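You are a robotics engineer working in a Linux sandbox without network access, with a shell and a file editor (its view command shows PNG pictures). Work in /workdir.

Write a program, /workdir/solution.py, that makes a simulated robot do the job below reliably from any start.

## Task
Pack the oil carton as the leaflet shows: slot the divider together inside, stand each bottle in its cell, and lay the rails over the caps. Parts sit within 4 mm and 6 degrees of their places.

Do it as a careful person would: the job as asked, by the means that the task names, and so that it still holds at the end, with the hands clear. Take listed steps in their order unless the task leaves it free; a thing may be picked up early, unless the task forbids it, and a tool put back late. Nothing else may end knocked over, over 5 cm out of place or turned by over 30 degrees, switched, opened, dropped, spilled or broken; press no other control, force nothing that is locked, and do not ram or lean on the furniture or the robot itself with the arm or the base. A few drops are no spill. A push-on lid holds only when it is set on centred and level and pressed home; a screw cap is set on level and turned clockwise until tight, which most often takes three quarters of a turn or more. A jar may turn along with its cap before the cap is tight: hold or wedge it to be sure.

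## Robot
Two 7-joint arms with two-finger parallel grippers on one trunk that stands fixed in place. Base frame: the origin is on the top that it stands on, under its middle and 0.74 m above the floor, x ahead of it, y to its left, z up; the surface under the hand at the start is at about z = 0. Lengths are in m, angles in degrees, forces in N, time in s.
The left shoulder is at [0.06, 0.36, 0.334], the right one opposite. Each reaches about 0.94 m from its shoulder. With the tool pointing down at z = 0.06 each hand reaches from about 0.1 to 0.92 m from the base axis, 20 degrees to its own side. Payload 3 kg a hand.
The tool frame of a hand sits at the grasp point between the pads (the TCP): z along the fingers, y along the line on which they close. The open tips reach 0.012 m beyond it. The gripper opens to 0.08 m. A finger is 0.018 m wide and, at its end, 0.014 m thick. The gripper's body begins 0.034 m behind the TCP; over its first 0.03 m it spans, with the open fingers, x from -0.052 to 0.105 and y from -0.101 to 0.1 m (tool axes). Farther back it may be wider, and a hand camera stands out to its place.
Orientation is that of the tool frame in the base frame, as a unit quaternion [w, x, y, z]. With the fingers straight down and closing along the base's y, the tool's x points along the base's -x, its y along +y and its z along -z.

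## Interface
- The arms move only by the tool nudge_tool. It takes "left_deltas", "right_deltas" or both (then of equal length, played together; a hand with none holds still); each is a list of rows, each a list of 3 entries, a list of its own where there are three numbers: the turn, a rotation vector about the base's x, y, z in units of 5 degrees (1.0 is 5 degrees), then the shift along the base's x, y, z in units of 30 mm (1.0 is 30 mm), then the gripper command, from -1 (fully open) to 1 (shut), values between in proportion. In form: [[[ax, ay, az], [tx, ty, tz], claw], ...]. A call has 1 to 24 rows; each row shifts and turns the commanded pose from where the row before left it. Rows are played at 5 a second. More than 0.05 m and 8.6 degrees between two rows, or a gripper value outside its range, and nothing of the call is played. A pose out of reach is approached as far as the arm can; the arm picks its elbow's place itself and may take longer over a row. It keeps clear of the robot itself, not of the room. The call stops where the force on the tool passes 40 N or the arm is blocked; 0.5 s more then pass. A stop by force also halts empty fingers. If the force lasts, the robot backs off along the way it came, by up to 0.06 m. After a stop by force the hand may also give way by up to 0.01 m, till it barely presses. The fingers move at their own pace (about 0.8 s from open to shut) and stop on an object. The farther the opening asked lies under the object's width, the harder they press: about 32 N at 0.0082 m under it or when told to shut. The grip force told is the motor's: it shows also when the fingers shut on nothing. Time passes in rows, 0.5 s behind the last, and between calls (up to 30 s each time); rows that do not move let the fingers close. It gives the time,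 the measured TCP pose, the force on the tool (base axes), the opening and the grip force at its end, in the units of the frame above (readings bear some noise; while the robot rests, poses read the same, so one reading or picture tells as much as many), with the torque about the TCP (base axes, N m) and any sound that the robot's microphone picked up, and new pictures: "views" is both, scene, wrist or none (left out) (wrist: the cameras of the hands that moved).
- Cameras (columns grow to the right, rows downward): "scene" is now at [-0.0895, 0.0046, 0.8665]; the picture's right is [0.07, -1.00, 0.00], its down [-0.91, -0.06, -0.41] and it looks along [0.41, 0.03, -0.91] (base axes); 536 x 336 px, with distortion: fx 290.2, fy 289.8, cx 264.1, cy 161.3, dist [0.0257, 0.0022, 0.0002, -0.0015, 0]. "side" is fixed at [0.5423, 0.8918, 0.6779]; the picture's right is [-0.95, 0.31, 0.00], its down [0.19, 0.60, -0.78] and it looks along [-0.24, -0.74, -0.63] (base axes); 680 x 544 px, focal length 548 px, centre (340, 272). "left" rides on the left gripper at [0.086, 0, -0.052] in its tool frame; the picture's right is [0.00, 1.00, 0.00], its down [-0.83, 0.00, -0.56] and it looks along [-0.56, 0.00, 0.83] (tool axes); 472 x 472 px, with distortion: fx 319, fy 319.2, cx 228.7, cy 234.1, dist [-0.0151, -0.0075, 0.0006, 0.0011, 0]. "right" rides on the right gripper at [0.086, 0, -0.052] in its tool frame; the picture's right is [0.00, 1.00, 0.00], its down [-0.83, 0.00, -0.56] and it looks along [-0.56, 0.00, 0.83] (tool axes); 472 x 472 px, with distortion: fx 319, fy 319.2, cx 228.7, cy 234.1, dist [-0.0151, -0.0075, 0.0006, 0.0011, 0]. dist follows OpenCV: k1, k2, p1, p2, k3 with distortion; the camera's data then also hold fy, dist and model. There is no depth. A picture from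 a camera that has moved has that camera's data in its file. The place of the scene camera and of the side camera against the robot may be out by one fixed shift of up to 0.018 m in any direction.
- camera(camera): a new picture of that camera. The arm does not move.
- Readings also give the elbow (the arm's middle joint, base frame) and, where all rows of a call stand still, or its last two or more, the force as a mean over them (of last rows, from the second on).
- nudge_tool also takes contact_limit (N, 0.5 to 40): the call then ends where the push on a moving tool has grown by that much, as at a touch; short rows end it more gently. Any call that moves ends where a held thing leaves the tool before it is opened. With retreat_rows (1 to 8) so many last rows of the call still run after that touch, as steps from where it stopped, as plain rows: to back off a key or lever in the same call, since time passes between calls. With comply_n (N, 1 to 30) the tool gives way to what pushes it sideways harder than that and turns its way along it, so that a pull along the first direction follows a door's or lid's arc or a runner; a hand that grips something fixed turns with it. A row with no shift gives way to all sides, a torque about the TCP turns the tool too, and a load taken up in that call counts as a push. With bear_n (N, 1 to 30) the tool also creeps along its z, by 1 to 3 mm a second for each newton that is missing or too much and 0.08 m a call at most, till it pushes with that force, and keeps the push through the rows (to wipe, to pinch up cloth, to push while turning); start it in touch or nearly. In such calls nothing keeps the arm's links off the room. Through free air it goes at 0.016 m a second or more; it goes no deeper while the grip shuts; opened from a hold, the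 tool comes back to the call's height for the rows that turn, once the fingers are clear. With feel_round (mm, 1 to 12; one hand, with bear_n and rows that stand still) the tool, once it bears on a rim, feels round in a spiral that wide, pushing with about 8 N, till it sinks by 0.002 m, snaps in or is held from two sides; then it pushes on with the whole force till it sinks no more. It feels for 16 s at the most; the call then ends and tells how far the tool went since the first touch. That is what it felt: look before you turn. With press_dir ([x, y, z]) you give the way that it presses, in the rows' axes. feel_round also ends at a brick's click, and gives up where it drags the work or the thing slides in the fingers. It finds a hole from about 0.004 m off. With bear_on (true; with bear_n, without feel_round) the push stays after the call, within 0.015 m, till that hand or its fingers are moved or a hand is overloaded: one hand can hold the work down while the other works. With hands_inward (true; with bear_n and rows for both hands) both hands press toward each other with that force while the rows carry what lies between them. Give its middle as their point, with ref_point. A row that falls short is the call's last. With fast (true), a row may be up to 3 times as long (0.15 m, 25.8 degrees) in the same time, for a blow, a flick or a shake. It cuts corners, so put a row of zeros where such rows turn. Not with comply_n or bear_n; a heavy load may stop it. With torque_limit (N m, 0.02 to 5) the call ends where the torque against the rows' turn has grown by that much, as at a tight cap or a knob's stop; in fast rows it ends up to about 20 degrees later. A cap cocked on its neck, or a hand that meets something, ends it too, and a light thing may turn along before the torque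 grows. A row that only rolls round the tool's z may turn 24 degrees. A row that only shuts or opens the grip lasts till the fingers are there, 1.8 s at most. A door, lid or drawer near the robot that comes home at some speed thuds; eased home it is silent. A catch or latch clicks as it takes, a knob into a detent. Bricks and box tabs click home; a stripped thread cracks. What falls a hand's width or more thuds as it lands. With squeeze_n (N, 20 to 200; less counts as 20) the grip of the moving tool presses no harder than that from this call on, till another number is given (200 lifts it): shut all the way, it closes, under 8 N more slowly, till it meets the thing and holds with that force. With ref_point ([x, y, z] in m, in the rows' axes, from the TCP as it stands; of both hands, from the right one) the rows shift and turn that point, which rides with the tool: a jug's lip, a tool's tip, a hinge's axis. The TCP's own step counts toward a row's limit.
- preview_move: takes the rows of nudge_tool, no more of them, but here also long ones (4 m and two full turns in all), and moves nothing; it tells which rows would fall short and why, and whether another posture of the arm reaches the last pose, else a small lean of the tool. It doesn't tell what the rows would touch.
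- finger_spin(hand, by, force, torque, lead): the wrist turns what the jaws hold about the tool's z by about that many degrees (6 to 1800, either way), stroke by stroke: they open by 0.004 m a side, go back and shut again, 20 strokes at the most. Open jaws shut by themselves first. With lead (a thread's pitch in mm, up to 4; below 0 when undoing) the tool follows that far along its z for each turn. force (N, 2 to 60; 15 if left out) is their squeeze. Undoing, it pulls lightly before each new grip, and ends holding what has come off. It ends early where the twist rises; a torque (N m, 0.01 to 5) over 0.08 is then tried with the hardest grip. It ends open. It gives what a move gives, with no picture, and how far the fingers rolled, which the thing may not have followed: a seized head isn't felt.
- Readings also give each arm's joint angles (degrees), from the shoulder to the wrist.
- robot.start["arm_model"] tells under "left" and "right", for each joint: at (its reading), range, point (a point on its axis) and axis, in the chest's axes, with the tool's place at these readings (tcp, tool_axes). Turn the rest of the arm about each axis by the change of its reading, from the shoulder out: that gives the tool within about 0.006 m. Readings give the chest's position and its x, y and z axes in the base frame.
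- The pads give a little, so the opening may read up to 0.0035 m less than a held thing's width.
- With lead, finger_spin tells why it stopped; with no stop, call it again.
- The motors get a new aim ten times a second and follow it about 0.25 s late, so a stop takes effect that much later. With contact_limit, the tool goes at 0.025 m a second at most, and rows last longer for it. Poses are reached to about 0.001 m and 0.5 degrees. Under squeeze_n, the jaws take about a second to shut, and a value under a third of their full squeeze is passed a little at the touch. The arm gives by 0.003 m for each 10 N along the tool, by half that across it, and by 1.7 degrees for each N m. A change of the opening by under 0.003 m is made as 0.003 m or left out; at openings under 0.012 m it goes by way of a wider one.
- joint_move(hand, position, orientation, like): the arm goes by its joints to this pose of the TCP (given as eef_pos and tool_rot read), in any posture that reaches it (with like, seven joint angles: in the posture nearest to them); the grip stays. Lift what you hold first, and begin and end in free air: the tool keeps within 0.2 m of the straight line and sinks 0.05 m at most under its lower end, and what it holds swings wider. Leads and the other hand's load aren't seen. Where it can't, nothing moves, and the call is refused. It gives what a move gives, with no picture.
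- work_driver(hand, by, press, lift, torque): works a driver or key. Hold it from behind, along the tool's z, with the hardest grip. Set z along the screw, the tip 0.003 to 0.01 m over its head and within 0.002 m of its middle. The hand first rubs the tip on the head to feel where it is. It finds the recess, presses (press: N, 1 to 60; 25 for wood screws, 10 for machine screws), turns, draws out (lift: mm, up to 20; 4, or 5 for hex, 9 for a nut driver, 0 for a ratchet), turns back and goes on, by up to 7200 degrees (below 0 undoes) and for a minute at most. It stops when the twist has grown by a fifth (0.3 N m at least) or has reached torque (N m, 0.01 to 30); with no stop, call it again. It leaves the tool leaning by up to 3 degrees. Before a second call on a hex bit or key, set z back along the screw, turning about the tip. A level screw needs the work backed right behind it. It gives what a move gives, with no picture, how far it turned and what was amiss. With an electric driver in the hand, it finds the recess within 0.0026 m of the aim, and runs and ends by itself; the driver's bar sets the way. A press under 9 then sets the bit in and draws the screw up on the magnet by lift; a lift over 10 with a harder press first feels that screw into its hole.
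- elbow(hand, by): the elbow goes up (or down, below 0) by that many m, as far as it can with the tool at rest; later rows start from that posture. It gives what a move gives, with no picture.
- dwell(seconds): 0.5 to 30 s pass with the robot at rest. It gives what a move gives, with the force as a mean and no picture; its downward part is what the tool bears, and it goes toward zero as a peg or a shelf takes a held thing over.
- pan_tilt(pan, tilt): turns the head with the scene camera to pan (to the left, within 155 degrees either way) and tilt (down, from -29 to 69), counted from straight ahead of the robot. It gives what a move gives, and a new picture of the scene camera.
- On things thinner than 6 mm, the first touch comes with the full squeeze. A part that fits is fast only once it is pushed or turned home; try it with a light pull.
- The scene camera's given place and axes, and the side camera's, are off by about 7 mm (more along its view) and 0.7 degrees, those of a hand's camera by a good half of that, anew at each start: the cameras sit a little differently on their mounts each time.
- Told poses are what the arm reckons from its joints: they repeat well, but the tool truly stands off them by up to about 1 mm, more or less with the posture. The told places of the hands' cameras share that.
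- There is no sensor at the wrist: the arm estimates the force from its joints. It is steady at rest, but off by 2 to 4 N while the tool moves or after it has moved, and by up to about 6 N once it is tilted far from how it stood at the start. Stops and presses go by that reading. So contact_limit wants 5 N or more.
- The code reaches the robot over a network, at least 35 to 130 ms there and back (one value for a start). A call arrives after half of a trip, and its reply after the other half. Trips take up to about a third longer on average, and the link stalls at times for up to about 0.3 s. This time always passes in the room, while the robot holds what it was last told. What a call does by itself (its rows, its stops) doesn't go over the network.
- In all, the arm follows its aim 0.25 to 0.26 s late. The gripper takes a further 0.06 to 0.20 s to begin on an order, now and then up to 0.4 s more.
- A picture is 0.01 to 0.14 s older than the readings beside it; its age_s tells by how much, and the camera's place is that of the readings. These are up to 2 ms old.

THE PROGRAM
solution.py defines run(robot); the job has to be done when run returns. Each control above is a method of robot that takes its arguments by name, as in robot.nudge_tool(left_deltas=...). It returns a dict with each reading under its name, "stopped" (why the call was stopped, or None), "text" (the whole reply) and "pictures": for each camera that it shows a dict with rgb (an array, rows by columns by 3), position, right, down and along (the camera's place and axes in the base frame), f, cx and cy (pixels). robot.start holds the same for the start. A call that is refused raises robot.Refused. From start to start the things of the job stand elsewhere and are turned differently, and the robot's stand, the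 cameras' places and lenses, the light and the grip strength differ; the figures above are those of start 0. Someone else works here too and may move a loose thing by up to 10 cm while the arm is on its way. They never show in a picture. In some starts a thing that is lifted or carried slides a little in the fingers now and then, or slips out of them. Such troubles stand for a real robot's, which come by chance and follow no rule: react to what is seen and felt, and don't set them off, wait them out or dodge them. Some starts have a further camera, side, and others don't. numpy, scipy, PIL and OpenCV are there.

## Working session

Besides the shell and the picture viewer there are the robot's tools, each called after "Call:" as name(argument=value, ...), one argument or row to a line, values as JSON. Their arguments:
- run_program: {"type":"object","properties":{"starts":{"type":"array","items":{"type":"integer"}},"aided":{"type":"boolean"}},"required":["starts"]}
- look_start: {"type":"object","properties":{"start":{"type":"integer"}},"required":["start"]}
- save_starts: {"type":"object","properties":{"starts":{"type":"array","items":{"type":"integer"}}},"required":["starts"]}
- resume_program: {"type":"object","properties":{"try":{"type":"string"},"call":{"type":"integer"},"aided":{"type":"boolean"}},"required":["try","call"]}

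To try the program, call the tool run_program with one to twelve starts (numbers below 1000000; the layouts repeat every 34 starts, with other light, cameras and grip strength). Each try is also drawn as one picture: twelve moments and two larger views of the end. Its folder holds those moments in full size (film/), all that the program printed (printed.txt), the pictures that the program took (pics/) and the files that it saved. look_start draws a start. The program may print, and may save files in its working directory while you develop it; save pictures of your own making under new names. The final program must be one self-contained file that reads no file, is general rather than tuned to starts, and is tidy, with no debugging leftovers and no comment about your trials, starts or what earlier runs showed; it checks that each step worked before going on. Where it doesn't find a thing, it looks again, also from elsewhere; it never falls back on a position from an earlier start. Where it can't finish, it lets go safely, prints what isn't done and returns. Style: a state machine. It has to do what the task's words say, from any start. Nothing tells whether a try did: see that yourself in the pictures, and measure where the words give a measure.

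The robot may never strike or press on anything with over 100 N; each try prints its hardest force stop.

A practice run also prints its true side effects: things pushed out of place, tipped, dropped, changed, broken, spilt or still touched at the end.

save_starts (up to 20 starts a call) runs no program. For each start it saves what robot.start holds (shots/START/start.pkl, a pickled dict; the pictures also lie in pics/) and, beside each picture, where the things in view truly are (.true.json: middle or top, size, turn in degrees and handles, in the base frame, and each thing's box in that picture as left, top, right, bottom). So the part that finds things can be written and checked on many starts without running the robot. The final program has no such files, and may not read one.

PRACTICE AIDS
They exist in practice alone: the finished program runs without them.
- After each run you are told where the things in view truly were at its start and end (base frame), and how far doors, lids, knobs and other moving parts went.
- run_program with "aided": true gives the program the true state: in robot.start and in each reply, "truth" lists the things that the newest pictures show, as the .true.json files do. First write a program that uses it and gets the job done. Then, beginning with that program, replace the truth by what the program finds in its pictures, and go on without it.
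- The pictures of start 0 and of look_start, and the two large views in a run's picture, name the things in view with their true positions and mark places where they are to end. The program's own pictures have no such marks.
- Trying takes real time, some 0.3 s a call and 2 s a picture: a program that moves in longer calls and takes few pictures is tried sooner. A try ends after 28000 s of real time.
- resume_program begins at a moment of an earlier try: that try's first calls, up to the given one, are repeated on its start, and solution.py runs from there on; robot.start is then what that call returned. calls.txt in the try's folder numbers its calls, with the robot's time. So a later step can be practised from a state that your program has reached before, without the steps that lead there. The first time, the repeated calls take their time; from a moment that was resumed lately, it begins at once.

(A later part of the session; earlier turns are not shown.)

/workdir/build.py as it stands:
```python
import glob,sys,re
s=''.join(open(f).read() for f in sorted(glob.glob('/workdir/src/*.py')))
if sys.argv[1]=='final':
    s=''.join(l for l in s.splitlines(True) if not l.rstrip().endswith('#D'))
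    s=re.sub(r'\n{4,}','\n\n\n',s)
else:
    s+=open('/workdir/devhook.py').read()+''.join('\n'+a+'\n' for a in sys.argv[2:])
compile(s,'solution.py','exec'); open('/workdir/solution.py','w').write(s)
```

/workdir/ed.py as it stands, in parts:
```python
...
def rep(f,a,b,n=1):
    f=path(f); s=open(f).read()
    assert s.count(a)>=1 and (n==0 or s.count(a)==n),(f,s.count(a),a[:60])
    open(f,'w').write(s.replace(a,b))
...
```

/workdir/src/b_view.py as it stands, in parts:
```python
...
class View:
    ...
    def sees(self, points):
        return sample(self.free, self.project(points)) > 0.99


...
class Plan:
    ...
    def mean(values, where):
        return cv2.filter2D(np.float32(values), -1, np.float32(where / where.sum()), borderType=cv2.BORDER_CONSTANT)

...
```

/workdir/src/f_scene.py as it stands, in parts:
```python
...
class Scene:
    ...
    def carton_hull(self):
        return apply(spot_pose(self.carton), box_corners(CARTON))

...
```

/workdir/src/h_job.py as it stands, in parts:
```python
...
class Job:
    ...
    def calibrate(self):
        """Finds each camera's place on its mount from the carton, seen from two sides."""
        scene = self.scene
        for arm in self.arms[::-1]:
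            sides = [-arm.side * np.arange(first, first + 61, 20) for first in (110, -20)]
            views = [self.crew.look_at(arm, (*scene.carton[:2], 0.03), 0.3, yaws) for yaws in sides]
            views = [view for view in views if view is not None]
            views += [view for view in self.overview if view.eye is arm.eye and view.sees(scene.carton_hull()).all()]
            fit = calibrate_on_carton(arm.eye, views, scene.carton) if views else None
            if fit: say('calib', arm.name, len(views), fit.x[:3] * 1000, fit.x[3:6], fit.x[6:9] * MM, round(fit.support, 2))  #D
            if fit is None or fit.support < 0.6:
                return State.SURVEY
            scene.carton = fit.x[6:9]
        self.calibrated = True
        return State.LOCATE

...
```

```bash
cd /workdir && export OMP_NUM_THREADS=1 && cat > p.py <<'E'
from ed import *
rep('h_job.py','''            views += [view for view in self.overview if view.eye is arm.eye and view.sees(scene.carton_hull()).all()]
''','''            views += [view for view in self.overview
                      if view.eye is arm.eye and view.sees(scene.carton_hull()).mean() > 0.7]
''')
E
python p.py; python replay.py src 033 275 28 2>&1 | grep -E "calib|survey" | cut -c1-140; python replay.py src 034 291 26 2>&1 | tail -3 | cut -c1-200; grep -h calib runs/03[34]*/out.txt | awk '{print $5}' | sort | uniq -c; python build.py dev && python lint.py 120 | tail -3; rm -rf src_036; cp -r src src_036
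```

```text
calib right 3 [3.118 3.192 1.205] [-0.078  0.073  0.158] [369.059  65.973   1.669] 0.91
calib left 4 [-3.079  3.04  -4.107] [-0.115 -0.116  0.236] [370.292  65.975   1.52 ] 0.97
survey [370.292  65.975   1.52 ] [368.65  254.507   4.6  ] [0.532 0.047 1.958] 0.7540000000000001 bbbbgggglloooorrrsss
    def st(i): return pickle.load(open(f'/workdir/shots/{i}/start.pkl','rb'))
                                  ~~~~^^^^^^^^^^^^^^^^^^^^^^^^^^^^^^^^^^^^^^
FileNotFoundError: [Errno 2] No such file or directory: '/workdir/shots/291/start.pkl'
      1 1
     22 2
     16 3
      9 4
2823 243             odd = {a: b for a, b in reply.items() if b is not None and not (a in ('text', 'pictures', 'time', 'truth', 'taken') or 'joints allow' in a or 'so far' in a or 'every row' in a or a.startswith(('left_', 'right_', 'chest', 'head')))}
2834 203     import resource; say('END cpu', round(time.process_time() - t), 'MB', resource.getrusage(resource.RUSAGE_SELF).ru_maxrss // 1024, 'time', [l[3].get('time') for l in spy.log if l[3].get('time')][-1:])
2835 156     pickle.dump(dict(views=DEV['views'], keep=DEV['keep'], log=spy.log, eyes={a.name: (a.eye.error, a.eye.white) for a in job.arms}), open('dev.pkl', 'wb'))
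```

Call:
run_program(
  starts=[296,297,298,299,300,301,302,303,304,305,325,309],
)

```text
start 296: the program ran to its end; ended at 627 s after 462 calls; force stops 0; side effects: none; picture: runs/036_start296/film.png
truly, at the start (base frame, m): oil carton middle [0.323, -0.049, 0.038], turned -93.0 degrees; short strip middle [0.312, 0.141, 0.039], turned -153.0 degrees; short strip middle [0.296, 0.172, 0.039], turned -153.0 degrees; short strip middle [0.28, 0.204, 0.039], turned -153.0 degrees; long strip middle [0.264, 0.235, 0.039], turned -153.0 degrees; long strip middle [0.249, 0.266, 0.039], turned -153.0 degrees; blue oil bottle middle [0.321, -0.203, 0.048], turned -27.0 degrees; green oil bottle middle [0.463, 0.06, 0.048], turned -146.0 degrees; green oil bottle middle [0.423, -0.338, 0.048], turned 175.0 degrees; blue oil bottle middle [0.188, 0.054, 0.048], turned 6.0 degrees; orange oil bottle middle [0.411, -0.213, 0.048], turned -47.0 degrees; orange oil bottle middle [0.25, -0.281, 0.048], turned 36.0 degrees; orange oil bottle middle [0.521, -0.395, 0.048], turned -100.0 degrees; orange oil bottle middle [0.069, -0.23, 0.048], turned 101.0 degrees; blue oil bottle middle [0.445, -0.144, 0.048], turned 8.0 degrees; green oil bottle middle [0.557, -0.31, 0.048], turned -152.0 degrees
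truly, at the end (base frame, m): oil carton middle [0.322, -0.05, 0.038], turned -92.0 degrees; short strip middle [0.323, -0.05, 0.037], turned 178.0 degrees; short strip middle [0.32, -0.099, 0.037], turned 178.0 degrees; short strip middle [0.325, -0.002, 0.037], turned 177.0 degrees; long strip middle [0.347, -0.051, 0.037], turned -92.0 degrees; long strip middle [0.298, -0.049, 0.037], turned -92.0 degrees; blue oil bottle middle [0.374, 0.022, 0.054], turned -60.0 degrees; green oil bottle middle [0.372, -0.027, 0.054], turned 61.0 degrees; green oil bottle middle [0.371, -0.077, 0.054], turned -172.0 degrees; blue oil bottle middle [0.277, 0.025, 0.054], turned 34.0 degrees; orange oil bottle middle [0.322, -0.075, 0.054], turned -34.0 degrees; orange oil bottle middle [0.324, -0.026, 0.054], turned 19.0 degrees; orange oil bottle middle [0.32, -0.125, 0.054], turned -27.0 degrees; orange oil bottle middle [0.325, 0.023, 0.054], turned 114.0 degrees; blue oil bottle middle [0.368, -0.124, 0.054], turned 96.0 degrees; green oil bottle middle [0.272, -0.072, 0.054], turned -124.0 degrees
The carton is packed.

start 297: the program ran to its end; ended at 621 s after 473 calls; force stops 0; side effects: none; picture: runs/036_start297/film.png
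truly, at the start (base frame, m): oil carton middle [0.314, 0.07, 0.038], turned -90.0 degrees; short strip middle [0.315, 0.213, 0.039], turned -180.0 degrees; short strip middle [0.315, 0.248, 0.039], turned -180.0 degrees; short strip middle [0.315, 0.283, 0.039], turned -180.0 degrees; long strip middle [0.315, 0.318, 0.039], turned -180.0 degrees; long strip middle [0.315, 0.353, 0.039], turned -180.0 degrees; blue oil bottle middle [0.15, -0.275, 0.048], turned 66.0 degrees; green oil bottle middle [0.19, 0.178, 0.048], turned -13.0 degrees; green oil bottle middle [0.433, 0.172, 0.048], turned 7.0 degrees; blue oil bottle middle [0.198, 0.077, 0.048], turned 2.0 degrees; orange oil bottle middle [0.211, -0.106, 0.048], turned 44.0 degrees; orange oil bottle middle [0.465, -0.362, 0.048], turned 175.0 degrees; orange oil bottle middle [0.352, -0.367, 0.048], turned -38.0 degrees; orange oil bottle middle [0.294, -0.181, 0.048], turned 57.0 degrees; blue oil bottle middle [0.586, -0.193, 0.048], turned -84.0 degrees; green oil bottle middle [0.464, 0.004, 0.048], turned 116.0 degrees
truly, at the end (base frame, m): oil carton middle [0.312, 0.07, 0.038], turned -90.0 degrees; short strip middle [0.312, 0.119, 0.037], turned -180.0 degrees; short strip middle [0.312, 0.07, 0.037], turned -180.0 degrees; short strip middle [0.312, 0.021, 0.037], turned -180.0 degrees; long strip middle [0.336, 0.07, 0.037], turned -90.0 degrees; long strip middle [0.288, 0.07, 0.037], turned 90.0 degrees; blue oil bottle middle [0.263, 0.143, 0.054], turned -25.0 degrees; green oil bottle middle [0.263, 0.094, 0.054], turned -12.0 degrees; green oil bottle middle [0.36, 0.095, 0.054], turned 8.0 degrees; blue oil bottle middle [0.262, -0.004, 0.054], turned 3.0 degrees; orange oil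 bottle middle [0.313, 0.044, 0.054], turned 59.0 degrees; orange oil bottle middle [0.313, -0.004, 0.054], turned -79.0 degrees; orange oil bottle middle [0.312, 0.143, 0.054], turned -83.0 degrees; orange oil bottle middle [0.312, 0.094, 0.054], turned 42.0 degrees; blue oil bottle middle [0.362, 0.144, 0.054], turned 111.0 degrees; green oil bottle middle [0.262, 0.046, 0.054], turned 146.0 degrees
The carton is packed.

start 298: the program ran to its end; ended at 606 s after 466 calls; force stops 0; side effects: none; picture: runs/036_start298/film.png
truly, at the start (base frame, m): oil carton middle [0.299, 0.069, 0.038], turned -95.0 degrees; short strip middle [0.319, 0.222, 0.039], turned 179.0 degrees; short strip middle [0.319, 0.257, 0.039], turned 179.0 degrees; short strip middle [0.32, 0.292, 0.039], turned 179.0 degrees; long strip middle [0.321, 0.327, 0.039], turned 179.0 degrees; long strip middle [0.322, 0.362, 0.039], turned 179.0 degrees; blue oil bottle middle [0.153, 0.157, 0.048], turned 9.0 degrees; green oil bottle middle [0.282, -0.227, 0.048], turned -76.0 degrees; green oil bottle middle [0.444, 0.065, 0.048], turned -130.0 degrees; blue oil bottle middle [0.163, -0.118, 0.048], turned -179.0 degrees; orange oil bottle middle [0.109, -0.199, 0.048], turned 49.0 degrees; orange oil bottle middle [0.132, -0.019, 0.048], turned -130.0 degrees; orange oil bottle middle [0.565, -0.254, 0.048], turned -13.0 degrees; orange oil bottle middle [0.239, -0.113, 0.048], turned 20.0 degrees; blue oil bottle middle [0.332, -0.085, 0.048], turned 83.0 degrees; green oil bottle middle [0.48, -0.258, 0.048], turned -2.0 degrees
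truly, at the end (base frame, m): oil carton middle [0.298, 0.069, 0.038], turned -95.0 degrees; short strip middle [0.298, 0.068, 0.037], turned 175.0 degrees; short strip middle [0.294, 0.02, 0.037], turned 175.0 degrees; short strip middle [0.303, 0.117, 0.037], turned 175.0 degrees; long strip middle [0.323, 0.066, 0.037], turned 85.0 degrees; long strip middle [0.274, 0.071, 0.037], turned -95.0 degrees; blue oil bottle middle [0.254, 0.147, 0.054], turned -11.0 degrees; green oil bottle middle [0.251, 0.098, 0.054], turned -96.0 degrees; green oil bottle middle [0.345, 0.04, 0.054], turned -135.0 degrees; blue oil bottle middle [0.353, 0.138, 0.054], turned -154.0 degrees; orange oil bottle middle [0.304, 0.142, 0.054], turned 74.0 degrees; orange oil bottle middle [0.3, 0.093, 0.054], turned -135.0 degrees; orange oil bottle middle [0.291, -0.005, 0.054], turned 43.0 degrees; orange oil bottle middle [0.296, 0.045, 0.054], turned 31.0 degrees; blue oil bottle middle [0.243, 0.0, 0.054], turned 78.0 degrees; green oil bottle middle [0.246, 0.049, 0.054], turned 8.0 degrees
The carton is packed.

start 299: the program ran to its end; ended at 595 s after 475 calls; force stops 0; side effects: none; picture: runs/036_start299/film.png
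truly, at the start (base frame, m): oil carton middle [0.235, 0.134, 0.038], turned -73.0 degrees; short strip middle [0.291, 0.335, 0.039], turned 178.0 degrees; short strip middle [0.293, 0.37, 0.039], turned 178.0 degrees; short strip middle [0.294, 0.405, 0.039], turned 178.0 degrees; long strip middle [0.295, 0.44, 0.039], turned 178.0 degrees; long strip middle [0.296, 0.475, 0.039], turned 178.0 degrees; blue oil bottle middle [0.076, -0.11, 0.048], turned -2.0 degrees; green oil bottle middle [0.207, -0.07, 0.048], turned 136.0 degrees; green oil bottle middle [0.032, 0.108, 0.048], turned 98.0 degrees; blue oil bottle middle [0.491, -0.13, 0.048], turned 180.0 degrees; orange oil bottle middle [0.485, -0.219, 0.048], turned -52.0 degrees; orange oil bottle middle [0.188, -0.268, 0.048], turned -48.0 degrees; orange oil bottle middle [0.287, -0.271, 0.048], turned -135.0 degrees; orange oil bottle middle [0.366, -0.144, 0.048], turned -100.0 degrees; blue oil bottle middle [0.41, 0.267, 0.048], turned -68.0 degrees; green oil bottle middle [0.319, -0.039, 0.048], turned -167.0 degrees
truly, at the end (base frame, m): oil carton middle [0.233, 0.136, 0.038], turned -73.0 degrees; short strip middle [0.233, 0.136, 0.037], turned -163.0 degrees; short strip middle [0.246, 0.089, 0.037], turned -163.0 degrees; short strip middle [0.219, 0.183, 0.037], turned -164.0 degrees; long strip middle [0.209, 0.129, 0.037], turned 107.0 degrees; long strip middle [0.256, 0.143, 0.037], turned 107.0 degrees; blue oil bottle middle [0.164, 0.193, 0.054], turned -46.0 degrees; green oil bottle middle [0.273, 0.173, 0.054], turned 93.0 degrees; green oil bottle middle [0.178, 0.144, 0.054], turned 100.0 degrees; blue oil bottle middle [0.208, 0.052, 0.054], turned -179.0 degrees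; orange oil bottle middle [0.255, 0.065, 0.054], turned 10.0 degrees; orange oil bottle middle [0.21, 0.207, 0.054], turned -61.0 degrees; orange oil bottle middle [0.227, 0.16, 0.054], turned -133.0 degrees; orange oil bottle middle [0.24, 0.112, 0.054], turned -83.0 degrees; blue oil bottle middle [0.258, 0.22, 0.054], turned -81.0 degrees; green oil bottle middle [0.192, 0.097, 0.054], turned -165.0 degrees
The carton is packed.

start 300: the program ran to its end; ended at 658 s after 504 calls; force stops 0; side effects: none; picture: runs/036_start300/film.png
truly, at the start (base frame, m): oil carton middle [0.308, -0.181, 0.038], turned -92.0 degrees; short strip middle [0.287, -0.024, 0.039], turned 180.0 degrees; short strip middle [0.287, 0.011, 0.039], turned 180.0 degrees; short strip middle [0.287, 0.046, 0.039], turned 180.0 degrees; long strip middle [0.287, 0.081, 0.039], turned 180.0 degrees; long strip middle [0.287, 0.116, 0.039], turned 180.0 degrees; blue oil bottle middle [0.443, -0.173, 0.048], turned -174.0 degrees; green oil bottle middle [0.224, -0.35, 0.048], turned 43.0 degrees; green oil bottle middle [0.391, -0.448, 0.048], turned -39.0 degrees; blue oil bottle middle [0.426, -0.253, 0.048], turned 89.0 degrees; orange oil bottle middle [0.156, -0.49, 0.048], turned -135.0 degrees; orange oil bottle middle [0.235, -0.466, 0.048], turned -148.0 degrees; orange oil bottle middle [0.566, -0.423, 0.048], turned 105.0 degrees; orange oil bottle middle [0.543, -0.592, 0.048], turned -142.0 degrees; blue oil bottle middle [0.402, -0.355, 0.048], turned 56.0 degrees; green oil bottle middle [0.432, -0.018, 0.048], turned -158.0 degrees
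truly, at the end (base frame, m): oil carton middle [0.307, -0.18, 0.038], turned -92.0 degrees; short strip middle [0.308, -0.18, 0.037], turned 178.0 degrees; short strip middle [0.305, -0.23, 0.037], turned 178.0 degrees; short strip middle [0.31, -0.131, 0.037], turned 178.0 degrees; long strip middle [0.332, -0.181, 0.037], turned 88.0 degrees; long strip middle [0.283, -0.18, 0.037], turned 88.0 degrees; blue oil bottle middle [0.255, -0.252, 0.054], turned 125.0 degrees; green oil bottle middle [0.261, -0.154, 0.054], turned 11.0 degrees; green oil bottle middle [0.357, -0.159, 0.054], turned -26.0 degrees; blue oil bottle middle [0.352, -0.256, 0.054], turned 117.0 degrees; orange oil bottle middle [0.311, -0.107, 0.054], turned -2.0 degrees; orange oil bottle middle [0.308, -0.156, 0.054], turned -120.0 degrees; orange oil bottle middle [0.307, -0.204, 0.054], turned -138.0 degrees; orange oil bottle middle [0.305, -0.254, 0.054], turned -99.0 degrees; blue oil bottle middle [0.36, -0.109, 0.054], turned -6.0 degrees; green oil bottle middle [0.257, -0.203, 0.054], turned -160.0 degrees
The carton is packed.

start 301: the program ran to its end; ended at 746 s after 559 calls; force stops 0; side effects: none; picture: runs/036_start301/film.png
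truly, at the start (base frame, m): oil carton middle [0.264, 0.17, 0.038], turned -90.0 degrees; short strip middle [0.282, 0.327, 0.039], turned -164.0 degrees; short strip middle [0.273, 0.36, 0.039], turned -164.0 degrees; short strip middle [0.263, 0.394, 0.039], turned -164.0 degrees; long strip middle [0.253, 0.428, 0.039], turned -164.0 degrees; long strip middle [0.243, 0.461, 0.039], turned -164.0 degrees; blue oil bottle middle [0.232, -0.025, 0.048], turned 33.0 degrees; green oil bottle middle [0.012, 0.103, 0.048], turned -76.0 degrees; green oil bottle middle [0.147, -0.033, 0.048], turned -165.0 degrees; blue oil bottle middle [0.409, 0.048, 0.048], turned 78.0 degrees; orange oil bottle middle [0.084, -0.185, 0.048], turned 47.0 degrees; orange oil bottle middle [0.403, -0.036, 0.048], turned 171.0 degrees; orange oil bottle middle [0.553, -0.17, 0.048], turned -137.0 degrees; orange oil bottle middle [0.474, -0.152, 0.048], turned 55.0 degrees; blue oil bottle middle [0.288, -0.111, 0.048], turned 164.0 degrees; green oil bottle middle [0.397, 0.171, 0.048], turned 26.0 degrees
truly, at the end (base frame, m): oil carton middle [0.263, 0.171, 0.038], turned -90.0 degrees; short strip middle [0.263, 0.171, 0.037], turned 180.0 degrees; short strip middle [0.263, 0.122, 0.037], turned -180.0 degrees; short strip middle [0.263, 0.221, 0.037], turned -179.0 degrees; long strip middle [0.238, 0.171, 0.037], turned 90.0 degrees; long strip middle [0.287, 0.171, 0.037], turned 90.0 degrees; blue oil bottle middle [0.311, 0.246, 0.054], turned -132.0 degrees; green oil bottle middle [0.214, 0.196, 0.054], turned -45.0 degrees; green oil bottle middle [0.312, 0.196, 0.054], turned -120.0 degrees; blue oil bottle middle [0.312, 0.099, 0.054], turned 155.0 degrees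; orange oil bottle middle [0.262, 0.245, 0.054], turned 17.0 degrees; orange oil bottle middle [0.262, 0.147, 0.054], turned 172.0 degrees; orange oil bottle middle [0.264, 0.098, 0.054], turned -47.0 degrees; orange oil bottle middle [0.263, 0.196, 0.054], turned 70.0 degrees; blue oil bottle middle [0.215, 0.098, 0.054], turned 179.0 degrees; green oil bottle middle [0.311, 0.147, 0.054], turned 26.0 degrees
The carton is packed.

start 302: the program ran to its end; ended at 678 s after 480 calls; force stops 0; side effects: none; picture: runs/036_start302/film.png
truly, at the start (base frame, m): oil carton middle [0.314, -0.18, 0.038], turned -90.0 degrees; short strip middle [0.382, -0.023, 0.039], turned -179.0 degrees; short strip middle [0.382, 0.012, 0.039], turned -179.0 degrees; short strip middle [0.381, 0.047, 0.039], turned -179.0 degrees; long strip middle [0.381, 0.082, 0.039], turned -179.0 degrees; long strip middle [0.38, 0.117, 0.039], turned -179.0 degrees; blue oil bottle middle [0.24, -0.005, 0.048], turned -135.0 degrees; green oil bottle middle [0.189, -0.458, 0.048], turned 25.0 degrees; green oil bottle middle [0.174, -0.165, 0.048], turned -58.0 degrees; blue oil bottle middle [0.285, -0.368, 0.048], turned 51.0 degrees; orange oil bottle middle [0.082, -0.47, 0.048], turned 61.0 degrees; orange oil bottle middle [0.191, -0.347, 0.048], turned 165.0 degrees; orange oil bottle middle [0.399, -0.428, 0.048], turned 73.0 degrees; orange oil bottle middle [0.58, -0.483, 0.048], turned -157.0 degrees; blue oil bottle middle [0.434, -0.182, 0.048], turned -77.0 degrees; green oil bottle middle [0.363, -0.495, 0.048], turned -6.0 degrees
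truly, at the end (base frame, m): oil carton middle [0.312, -0.178, 0.038], turned -90.0 degrees; short strip middle [0.312, -0.179, 0.037], turned -180.0 degrees; short strip middle [0.311, -0.13, 0.037], turned -180.0 degrees; short strip middle [0.312, -0.227, 0.037], turned -180.0 degrees; long strip middle [0.287, -0.178, 0.037], turned 90.0 degrees; long strip middle [0.336, -0.178, 0.037], turned 90.0 degrees; blue oil bottle middle [0.262, -0.252, 0.054], turned 135.0 degrees; green oil bottle middle [0.263, -0.153, 0.054], turned 55.0 degrees; green oil bottle middle [0.264, -0.204, 0.054], turned -73.0 degrees; blue oil bottle middle [0.361, -0.105, 0.054], turned 21.0 degrees; orange oil bottle middle [0.312, -0.105, 0.054], turned -134.0 degrees; orange oil bottle middle [0.312, -0.154, 0.054], turned 120.0 degrees; orange oil bottle middle [0.312, -0.252, 0.054], turned 118.0 degrees; orange oil bottle middle [0.313, -0.203, 0.054], turned -37.0 degrees; blue oil bottle middle [0.361, -0.251, 0.054], turned -48.0 degrees; green oil bottle middle [0.361, -0.153, 0.054], turned 24.0 degrees
The carton is packed.

start 303: the program ran to its end; ended at 627 s after 478 calls; force stops 0; side effects: none; picture: runs/036_start303/film.png
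truly, at the start (base frame, m): oil carton middle [0.314, 0.02, 0.038], turned -90.0 degrees; short strip middle [0.291, 0.177, 0.039], turned -167.0 degrees; short strip middle [0.283, 0.211, 0.039], turned -167.0 degrees; short strip middle [0.275, 0.245, 0.039], turned -167.0 degrees; long strip middle [0.268, 0.279, 0.039], turned -167.0 degrees; long strip middle [0.26, 0.313, 0.039], turned -167.0 degrees; blue oil bottle middle [0.169, -0.002, 0.048], turned 122.0 degrees; green oil bottle middle [0.299, -0.131, 0.048], turned 46.0 degrees; green oil bottle middle [0.143, -0.138, 0.048], turned -121.0 degrees; blue oil bottle middle [0.479, -0.186, 0.048], turned 150.0 degrees; orange oil bottle middle [0.494, -0.456, 0.048], turned -85.0 degrees; orange oil bottle middle [0.462, -0.086, 0.048], turned -168.0 degrees; orange oil bottle middle [0.585, -0.256, 0.048], turned -121.0 degrees; orange oil bottle middle [0.255, -0.202, 0.048], turned -80.0 degrees; blue oil bottle middle [0.434, 0.03, 0.048], turned 51.0 degrees; green oil bottle middle [0.129, -0.258, 0.048], turned 167.0 degrees
truly, at the end (base frame, m): oil carton middle [0.312, 0.018, 0.038], turned -90.0 degrees; short strip middle [0.312, 0.018, 0.037], turned -180.0 degrees; short strip middle [0.313, -0.031, 0.037], turned -180.0 degrees; short strip middle [0.313, 0.066, 0.037], turned 180.0 degrees; long strip middle [0.337, 0.017, 0.037], turned -90.0 degrees; long strip middle [0.288, 0.017, 0.037], turned -90.0 degrees; blue oil bottle middle [0.263, 0.092, 0.054], turned 137.0 degrees; green oil bottle middle [0.362, -0.007, 0.054], turned -45.0 degrees; green oil bottle middle [0.264, -0.007, 0.054], turned 14.0 degrees; blue oil bottle middle [0.362, -0.056, 0.054], turned -135.0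 degrees; orange oil bottle middle [0.313, -0.007, 0.054], turned -55.0 degrees; orange oil bottle middle [0.313, -0.056, 0.054], turned -93.0 degrees; orange oil bottle middle [0.312, 0.042, 0.054], turned -106.0 degrees; orange oil bottle middle [0.313, 0.091, 0.054], turned -51.0 degrees; blue oil bottle middle [0.362, 0.092, 0.054], turned -114.0 degrees; green oil bottle middle [0.263, 0.042, 0.054], turned 78.0 degrees
The carton is packed.

start 304: the program ran to its end; ended at 560 s after 444 calls; force stops 0; side effects: none; picture: runs/036_start304/film.png
truly, at the start (base frame, m): oil carton middle [0.245, 0.054, 0.038], turned -1.0 degrees; short strip middle [0.344, 0.183, 0.039], turned -178.0 degrees; short strip middle [0.342, 0.218, 0.039], turned -178.0 degrees; short strip middle [0.341, 0.253, 0.039], turned -178.0 degrees; long strip middle [0.339, 0.288, 0.039], turned -178.0 degrees; long strip middle [0.338, 0.323, 0.039], turned -178.0 degrees; blue oil bottle middle [0.057, -0.084, 0.048], turned 59.0 degrees; green oil bottle middle [0.405, -0.174, 0.048], turned 165.0 degrees; green oil bottle middle [0.447, -0.098, 0.048], turned -78.0 degrees; blue oil bottle middle [0.26, -0.151, 0.048], turned 152.0 degrees; orange oil bottle middle [0.358, -0.259, 0.048], turned -7.0 degrees; orange oil bottle middle [0.454, 0.014, 0.048], turned 163.0 degrees; orange oil bottle middle [0.484, -0.213, 0.048], turned -90.0 degrees; orange oil bottle middle [0.208, -0.065, 0.048], turned 177.0 degrees; blue oil bottle middle [0.152, -0.277, 0.048], turned 28.0 degrees; green oil bottle middle [0.459, 0.112, 0.048], turned 13.0 degrees
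truly, at the end (base frame, m): oil carton middle [0.243, 0.056, 0.038], turned 0.0 degrees; short strip middle [0.243, 0.056, 0.037], turned 90.0 degrees; short strip middle [0.194, 0.056, 0.037], turned 90.0 degrees; short strip middle [0.292, 0.056, 0.037], turned 90.0 degrees; long strip middle [0.243, 0.031, 0.037], turned 180.0 degrees; long strip middle [0.243, 0.08, 0.037], turned 180.0 degrees; blue oil bottle middle [0.317, 0.007, 0.054], turned 89.0 degrees; green oil bottle middle [0.22, 0.105, 0.054], turned -121.0 degrees; green oil bottle middle [0.219, 0.006, 0.054], turned -18.0 degrees; blue oil bottle middle [0.169, 0.106, 0.054], turned 137.0 degrees; orange oil bottle middle [0.317, 0.056, 0.054], turned -6.0 degrees; orange oil bottle middle [0.218, 0.057, 0.054], turned 178.0 degrees; orange oil bottle middle [0.168, 0.057, 0.054], turned -76.0 degrees; orange oil bottle middle [0.268, 0.055, 0.054], turned 162.0 degrees; blue oil bottle middle [0.317, 0.106, 0.054], turned -2.0 degrees; green oil bottle middle [0.268, 0.105, 0.054], turned -32.0 degrees
The carton is packed.

start 305: the program ran to its end; ended at 596 s after 472 calls; force stops 0; side effects: none; picture: runs/036_start305/film.png
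truly, at the start (base frame, m): oil carton middle [0.227, -0.041, 0.038], turned -180.0 degrees; short strip middle [0.337, 0.194, 0.039], turned -180.0 degrees; short strip middle [0.337, 0.229, 0.039], turned -180.0 degrees; short strip middle [0.337, 0.264, 0.039], turned -180.0 degrees; long strip middle [0.337, 0.299, 0.039], turned -180.0 degrees; long strip middle [0.337, 0.334, 0.039], turned -180.0 degrees; blue oil bottle middle [0.229, 0.146, 0.048], turned -176.0 degrees; green oil bottle middle [0.255, -0.187, 0.048], turned 124.0 degrees; green oil bottle middle [0.041, -0.091, 0.048], turned 95.0 degrees; blue oil bottle middle [0.329, 0.119, 0.048], turned 76.0 degrees; orange oil bottle middle [0.259, -0.275, 0.048], turned -149.0 degrees; orange oil bottle middle [0.387, -0.1, 0.048], turned 48.0 degrees; orange oil bottle middle [0.56, -0.23, 0.048], turned 16.0 degrees; orange oil bottle middle [0.48, -0.176, 0.048], turned 76.0 degrees; blue oil bottle middle [0.221, -0.401, 0.048], turned 136.0 degrees; green oil bottle middle [0.38, -0.247, 0.048], turned -84.0 degrees
truly, at the end (base frame, m): oil carton middle [0.227, -0.04, 0.038], turned 180.0 degrees; short strip middle [0.178, -0.04, 0.037], turned 90.0 degrees; short strip middle [0.276, -0.041, 0.037], turned 90.0 degrees; short strip middle [0.227, -0.04, 0.037], turned 90.0 degrees; long strip middle [0.227, -0.065, 0.037], turned 180.0 degrees; long strip middle [0.227, -0.016, 0.037], turned 180.0 degrees; blue oil bottle middle [0.301, -0.089, 0.054], turned -175.0 degrees; green oil bottle middle [0.251, -0.09, 0.054], turned 139.0 degrees; green oil bottle middle [0.251, 0.009, 0.054], turned 20.0 degrees; blue oil bottle middle [0.154, 0.009, 0.054], turned 31.0 degrees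; orange oil bottle middle [0.299, -0.04, 0.054], turned 165.0 degrees; orange oil bottle middle [0.153, -0.04, 0.054], turned 78.0 degrees; orange oil bottle middle [0.25, -0.041, 0.054], turned 31.0 degrees; orange oil bottle middle [0.202, -0.041, 0.054], turned 106.0 degrees; blue oil bottle middle [0.3, 0.009, 0.054], turned 151.0 degrees; green oil bottle middle [0.202, -0.09, 0.054], turned -24.0 degrees
The carton is packed.

start 325: the program ran to its end; ended at 672 s after 502 calls; force stops 0; side effects: none; picture: runs/036_start325/film.png
truly, at the start (base frame, m): oil carton middle [0.314, 0.02, 0.038], turned -90.0 degrees; short strip middle [0.275, 0.17, 0.039], turned 172.0 degrees; short strip middle [0.28, 0.204, 0.039], turned 172.0 degrees; short strip middle [0.285, 0.239, 0.039], turned 172.0 degrees; long strip middle [0.289, 0.274, 0.039], turned 172.0 degrees; long strip middle [0.294, 0.308, 0.039], turned 172.0 degrees; blue oil bottle middle [0.478, -0.042, 0.048], turned 72.0 degrees; green oil bottle middle [0.433, 0.074, 0.048], turned -83.0 degrees; green oil bottle middle [0.201, -0.037, 0.048], turned -3.0 degrees; blue oil bottle middle [0.256, -0.175, 0.048], turned -140.0 degrees; orange oil bottle middle [0.131, -0.073, 0.048], turned 69.0 degrees; orange oil bottle middle [0.183, -0.243, 0.048], turned 44.0 degrees; orange oil bottle middle [0.297, -0.277, 0.048], turned -6.0 degrees; orange oil bottle middle [0.641, -0.212, 0.048], turned -56.0 degrees; blue oil bottle middle [0.335, -0.127, 0.048], turned -167.0 degrees; green oil bottle middle [0.463, -0.218, 0.048], turned -159.0 degrees
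truly, at the end (base frame, m): oil carton middle [0.313, 0.019, 0.038], turned -90.0 degrees; short strip middle [0.313, -0.03, 0.037], turned -180.0 degrees; short strip middle [0.313, 0.019, 0.037], turned -180.0 degrees; short strip middle [0.313, 0.068, 0.037], turned 180.0 degrees; long strip middle [0.337, 0.019, 0.037], turned -90.0 degrees; long strip middle [0.288, 0.019, 0.037], turned -90.0 degrees; blue oil bottle middle [0.363, 0.092, 0.054], turned -123.0 degrees; green oil bottle middle [0.362, -0.006, 0.054], turned -83.0 degrees; green oil bottle middle [0.263, 0.044, 0.054], turned -18.0 degrees; blue oil bottle middle [0.264, 0.093, 0.054], turned -155.0 degrees; orange oil bottle middle [0.314, -0.054, 0.054], turned 99.0 degrees; orange oil bottle middle [0.313, 0.043, 0.054], turned 14.0 degrees; orange oil bottle middle [0.313, -0.005, 0.054], turned -36.0 degrees; orange oil bottle middle [0.313, 0.092, 0.054], turned -162.0 degrees; blue oil bottle middle [0.263, -0.054, 0.054], turned 163.0 degrees; green oil bottle middle [0.362, 0.044, 0.054], turned -144.0 degrees
The carton is packed.

start 309: the program ran to its end; ended at 721 s after 513 calls; force stops 0; side effects: none; picture: runs/036_start309/film.png
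truly, at the start (base frame, m): oil carton middle [0.37, 0.066, 0.038], turned 2.0 degrees; short strip middle [0.374, 0.185, 0.039], turned -176.0 degrees; short strip middle [0.371, 0.22, 0.039], turned -176.0 degrees; short strip middle [0.369, 0.255, 0.039], turned -176.0 degrees; long strip middle [0.366, 0.29, 0.039], turned -176.0 degrees; long strip middle [0.363, 0.325, 0.039], turned -176.0 degrees; blue oil bottle middle [0.301, -0.234, 0.048], turned 91.0 degrees; green oil bottle middle [0.538, -0.337, 0.048], turned 127.0 degrees; green oil bottle middle [0.065, -0.162, 0.048], turned 47.0 degrees; blue oil bottle middle [0.255, -0.087, 0.048], turned 28.0 degrees; orange oil bottle middle [0.202, -0.401, 0.048], turned 132.0 degrees; orange oil bottle middle [0.081, -0.061, 0.048], turned -81.0 degrees; orange oil bottle middle [0.393, -0.263, 0.048], turned 154.0 degrees; orange oil bottle middle [0.154, -0.23, 0.048], turned -47.0 degrees; blue oil bottle middle [0.477, -0.09, 0.048], turned -125.0 degrees; green oil bottle middle [0.175, -0.066, 0.048], turned -141.0 degrees
truly, at the end (base frame, m): oil carton middle [0.368, 0.067, 0.038], turned 2.0 degrees; short strip middle [0.417, 0.068, 0.037], turned 91.0 degrees; short strip middle [0.319, 0.064, 0.037], turned 92.0 degrees; short strip middle [0.368, 0.066, 0.037], turned 91.0 degrees; long strip middle [0.368, 0.042, 0.037], turned -178.0 degrees; long strip middle [0.367, 0.091, 0.037], turned -178.0 degrees; blue oil bottle middle [0.44, 0.118, 0.054], turned 138.0 degrees; green oil bottle middle [0.344, 0.017, 0.054], turned 159.0 degrees; green oil bottle middle [0.391, 0.115, 0.054], turned -71.0 degrees; blue oil bottle middle [0.444, 0.02, 0.054], turned 0.0 degrees; orange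 oil bottle middle [0.392, 0.067, 0.054], turned -167.0 degrees; orange oil bottle middle [0.344, 0.066, 0.054], turned -20.0 degrees; orange oil bottle middle [0.294, 0.065, 0.054], turned 126.0 degrees; orange oil bottle middle [0.443, 0.068, 0.054], turned 60.0 degrees; blue oil bottle middle [0.292, 0.112, 0.054], turned -153.0 degrees; green oil bottle middle [0.394, 0.018, 0.054], turned -139.0 degrees
The carton is packed.
```

```bash
cd /workdir && export OMP_NUM_THREADS=1 && python ev.py 36 2>&1 | cut -c1-230; python ends.py 36; cat ends.py ev.py
```

```text
296 v9:survey:bbbbgggglloooorrrsss v31:stop(short touch) v117:held:rail[1.0, -0.13, -1.61, 0.12]

297 v9:survey:bbbbgggglloooorrrsss v54:aside:blue v87:held:orange[0.48, 0.0, 0.0, 0.0]

298 v9:survey:bbbbgggglloooorrrsss v25:stop(short touch) v48:stop(blue touch) v85:held:orange[0.5, 0.0, 0.0, 0.0]

299 v9:survey:bbbbgggglloooorrrsss v87:held:orange[0.85, -0.26, 1.47, -0.55] v87:stop(orange touch) v98:aside:orange

300 v10:survey:bbbbgggglloooorrrsss v14:held:long[0.95, 0.74, -4.33, -1.01] v15:held:long[0.97, 0.64, -4.38, -0.89] v40:aside:green v85:held:green[1.0, -2.57, -1.59, 2.07] v120:held:rail[0.65, -0.3, -0.44, 0.81] v122:aside:rail

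301 v9:survey:bbbbgggglloooorrrsss v19:held:long[0.94, 0.14, -4.48, -0.21] v20:held:long[0.95, 0.03, -4.5, -0.09] v42:stop(blue nudge_tool {'stopped': 'stopped in row 4 (left hand): the held thing left the tool; the commanded pose

302 v10:survey:bbbbgggglloooorrrsss v92:aside:orange

303 v9:survey:bbbbgggglloooorrrsss v76:aside:green

304 v9:survey:bbbbgggglloooorrrsss v98:stop(orange touch)

305 v9:survey:bbbbgggglloooorrrsss v106:held:rail[1.0, -0.79, -4.16, 3.23] v107:held:rail[0.96, -0.89, -4.37, 3.89] v108:held:rail[1.0, -0.63, -3.23, 2.85] v116:aside:rail

309 v9:survey:bbbbgggglloooorrrsss v91:aside:orange v103:PUT_BACK v119:sight:rail[-2.71, -0.09, -1.93] v119:SURVEY

325 v9:survey:bbbbgggglloooorrrsss v31:stop(short touch) v37:held:short[0.97, 0.32, -1.92, -0.52] v38:held:short[0.97, 0.05, -1.87, -0.33] v69:stop(green nudge_tool {'stopped': 'stopped in row 4 (right hand): the held thing left t

# python ends.py RUN -> v/a.png : last wrist view of the carton for each start
from dev import *
ims=[]
for f in sorted(glob.glob('runs/%03d_start*/dev.pkl'%int(sys.argv[1]))):
    s=f.split('start')[1].split('/')[0]; V,D=load2(int(sys.argv[1]),s); v=V[len(V)-1]
    c=v.project(np.r_[v.m['carton'][:2],0.09]); x,y=np.clip(np.int32(c),175,472-175)
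    im=cv2.resize(bright(v.raw)[max(y-130,0):y+130,x-175:x+175],(300,222),interpolation=cv2.INTER_AREA); cv2.putText(im,s,(3,16),0,0.6,(255,0,0),2); ims.append(im)
save('a',tile(ims,4))
# compact event list of a run: python ev.py RUN [START...]
import sys,glob,re
for f in sorted(glob.glob('/workdir/runs/%03d_start*/out.txt'%int(sys.argv[1]))):
    s=f.split('start')[1].split('/')[0]
    if sys.argv[2:] and s not in sys.argv[2:]: continue
    out=[]; kind=''; prev=''
    for l in open(f):
        w=l.split(); tag=w[1] if len(w)>1 else ''; t=' '.join(w[2:]); e=None
        nums=[float(x) for x in re.findall(r'-?\d+\.\d*',t)]
        if t.startswith('plan'): kind=w[3]; e=('aside:'+kind) if not t.endswith('slot') else None
        elif t.startswith('held') and (nums[0]<0.7 or max(map(abs,nums[1:7]))>1.2): e='held:%s%s'%(kind,[nums[0],nums[1],nums[3],nums[5]])
        elif t.startswith('sight') and (nums[0]<0.6 or max(map(abs,nums[1:3]))>4): e='sight:%s%s'%(w[3],nums[:3])
        elif t.startswith('NOTE') and 'stopped' in t: e='stop(%s %s)'%(kind,'touch' if 'as much as was asked' in t else t[5:110])
        elif t.startswith('route') and 'None' in t: e='noroute'
        elif t.startswith(('LOST','BADLY','NO PLAN','REFUSED','CRASH')): e=t[:70]+(' '+kind if 'BADLY' in t else '')
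        elif t in ('-- SURVEY','-- PUT_BACK') and tag!='v-1': e=t[3:]
        elif t.startswith('survey') and not any('survey' in o for o in out): e='survey:'+w[-1]
        if e and e!=prev: out.append(tag+':'+e)
        if e: prev=e
    print(s,' '.join(out)[:int(1500 if not sys.argv[2:] else 5000)]); print()
```

View /workdir/v/a.png

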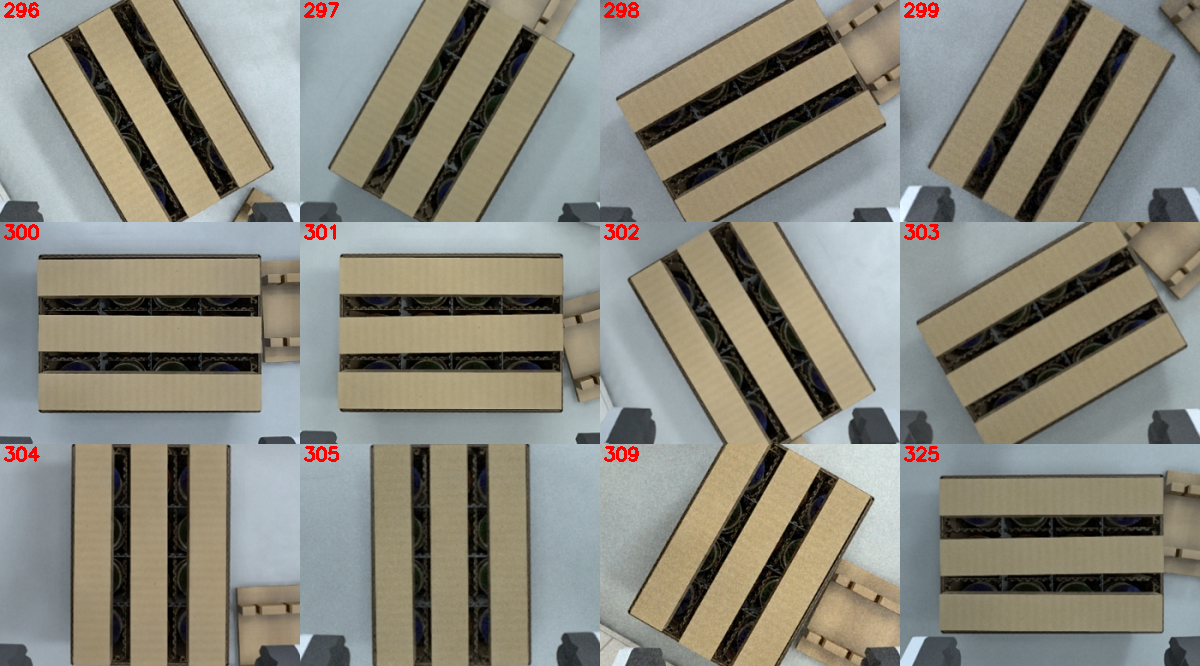

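```bash
cd /workdir && export OMP_NUM_THREADS=1 && python ev.py 36 301 325 309 | cut -c1-900; python build.py final && python lint.py 120 | tail; wc solution.py; grep -nE "say\(|keep\(|#D|MM\b|open\(|pickle|truth|traceback|DEV|logged|[Ss]tart [0-9]|trial|earlier run" solution.py; grep -n "#" solution.py | cut -c1-150; head -40 solution.py; tail -12 solution.py; grep -n "print(" solution.py
```

```text
301 v9:survey:bbbbgggglloooorrrsss v19:held:long[0.94, 0.14, -4.48, -0.21] v20:held:long[0.95, 0.03, -4.5, -0.09] v42:stop(blue nudge_tool {'stopped': 'stopped in row 4 (left hand): the held thing left the tool; the commanded pose is) v42:LOST blue [409.5 46.4 161.2] 0.0 v44:SURVEY v85:aside:green v98:held:orange[0.61, 0.0, 0.0, 0.0] v109:aside:orange v121:sight:rail[-2.27, 80.0, -0.0] v121:SURVEY v141:aside:rail v145:held:rail[1.0, -6.57, -10.67, 19.48] v146:held:rail[1.0, -8.04, -10.06, 19.43] v152:held:rail[0.91, -0.59, -1.87, 2.17] v153:held:rail[0.76, -0.38, -0.7, 1.62]

309 v9:survey:bbbbgggglloooorrrsss v91:aside:orange v103:PUT_BACK v119:sight:rail[-2.71, -0.09, -1.93] v119:SURVEY

325 v9:survey:bbbbgggglloooorrrsss v31:stop(short touch) v37:held:short[0.97, 0.32, -1.92, -0.52] v38:held:short[0.97, 0.05, -1.87, -0.33] v69:stop(green nudge_tool {'stopped': 'stopped in row 4 (right hand): the held thing left the tool; the commanded pose i) v69:LOST green [ 549.9 -235.9 160.9] 0.0 v71:SURVEY v109:aside:orange v124:held:rail[1.0, -0.79, -3.94, 3.15] v125:held:rail[1.0, -0.89, -4.54, 3.28]

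2756 lines {120: 0, 125: 0, 130: 0, 135: 0}
  2756  16379 135939 solution.py
18:# ---------------------------------------------------------------- the parts
48:# Weights on white-balanced RGB that make the named surface stand out from the table.
57:# ---------------------------------------------------------------- the robot
69:# ---------------------------------------------------------------- geometry
142:# ---------------------------------------------------------------- pictures
295:# ---------------------------------------------------------------- fitting outlines to edges
458:# ---------------------------------------------------------------- finding the parts
460:# How far a part may shift (x, y, z) and turn (about x, y, z) from where it is expected.
468:# How far, in pixels, edges are sought in the rounds of a fit.
956:# ---------------------------------------------------------------- the arms
1137:# ---------------------------------------------------------------- keeping clear
1191:# The table, the side wall, the room's back, the shelves, the head's mast and the arms' feet.
1332:# ---------------------------------------------------------------- finding a strip that has come to lie anyhow
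1334:# Blurs, in pixels, at which edges are read.
1452:# ---------------------------------------------------------------- what is known of the table
1645:# ---------------------------------------------------------------- choosing grips
1656:    PROPER = auto()     # as the part goes into the carton
1657:    ASTRIDE = auto()    # across the whole width of a fallen part
1658:    PRESS = auto()      # closed fingertips on top of a fallen part
1666:    turns: tuple        # yaws under which the part looks the same
1667:    drops: tuple        # heights over its seat at which it may be let go
1668:    hover: float        # height of its foot while it is carried
1669:    opening: float      # opening to take it
1670:    release: float      # opening to let it go
1671:    width: tuple        # range of the opening while it is held
1672:    engaged: float      # height over its seat under which it finds its own way down
1673:    clasp: float = 0.0  # opening asked while it is held
1675:    sink: float = 0.0   # how far beyond the hold the fingertips feel for what the part lies on
1676:    rolls: tuple = (0,)  # turns about its top edge that the closing fingers may give a strip
2038:# ---------------------------------------------------------------- moving about
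2105:# ---------------------------------------------------------------- measuring parts close by
2194:# ---------------------------------------------------------------- ways into the carton
2230:# ---------------------------------------------------------------- the job
2295:    # -------- states that find things
2459:    # -------- states that fetch one part
2610:    # -------- states that leave one part
2700:    # -------- states that check the work
"""Packs the oil carton: two long strips, three short strips, twelve bottles, three rails.

Everything is found and measured with the two wrist cameras. Lengths are in metres and
angles in degrees. A "spot" is (x, y, yaw) on the table; a "pose" is a 4 x 4 matrix.
"""
import copy
import itertools
from dataclasses import dataclass, field, replace
from enum import Enum, auto
from functools import cached_property

import cv2
import numpy as np
from scipy.ndimage import gaussian_filter1d
from scipy.sparse.csgraph import dijkstra
from scipy.spatial.transform import Rotation

# ---------------------------------------------------------------- the parts

CARTON = np.array([0.2126, 0.1516, 0.076])
CARTON_WALL = 0.003
CARTON_FLOOR = 0.006
CELL_PITCH = 0.049
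STRIP_LENGTH = {"long": 0.205, "short": 0.144}
STRIP_HEIGHT = 0.062
STRIP_THICKNESS = 0.003
FLUTE_PITCH = {"long": 0.00777, "short": 0.007655}
FLUTE_CREST = np.array([0.0, -0.00075])
FLUTE_STEP = 0.0005
SLOTS = {"long": [(x * CELL_PITCH, STRIP_HEIGHT) for x in (-1, 0, 1)],
         "short": [(x * CELL_PITCH, 0) for x in (-0.5, 0.5)]}
RACK_ORDER = ("short", "short", "short", "long", "long")
RACK = np.array([0.128, 0.19, 0.02])
RACK_PITCH = 0.035
RACK_BARS = 0.038
RACK_TOP = 0.070
RAIL = np.array([0.190, 0.031, 0.0173])
RAIL_WALL = 0.003
BOTTLE_HEIGHT, BOTTLE_RADIUS, BOTTLE_SHOULDER = 0.095, 0.020, 0.059
CAP_HEIGHT, CAP_RADIUS = 0.020, 0.011
        for arm in self.arms:
            if arm.load is not None:
                height = apply(arm.tool, arm.load.points())[:, 2].min()
                arm.slide(shifted(arm.tool, -height * UP), step=0.01, contact_limit=TOUCH)
                self.release(arm, 0.25)
        for arm in sorted(self.arms, key=lambda arm: arm.tool[2, 3]):
            self.crew.park(arm)
        return State.STOP


def run(robot):
    Job(robot).run()
2286:                print(f"The step {state.name} failed: {fault}")
2290:        print("Not packed: " + ", ".join(missing) if missing else "The carton is packed.")
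2475:                print(f"A part ({slot.kind}) sits a little off its place and can't be taken again.")
```

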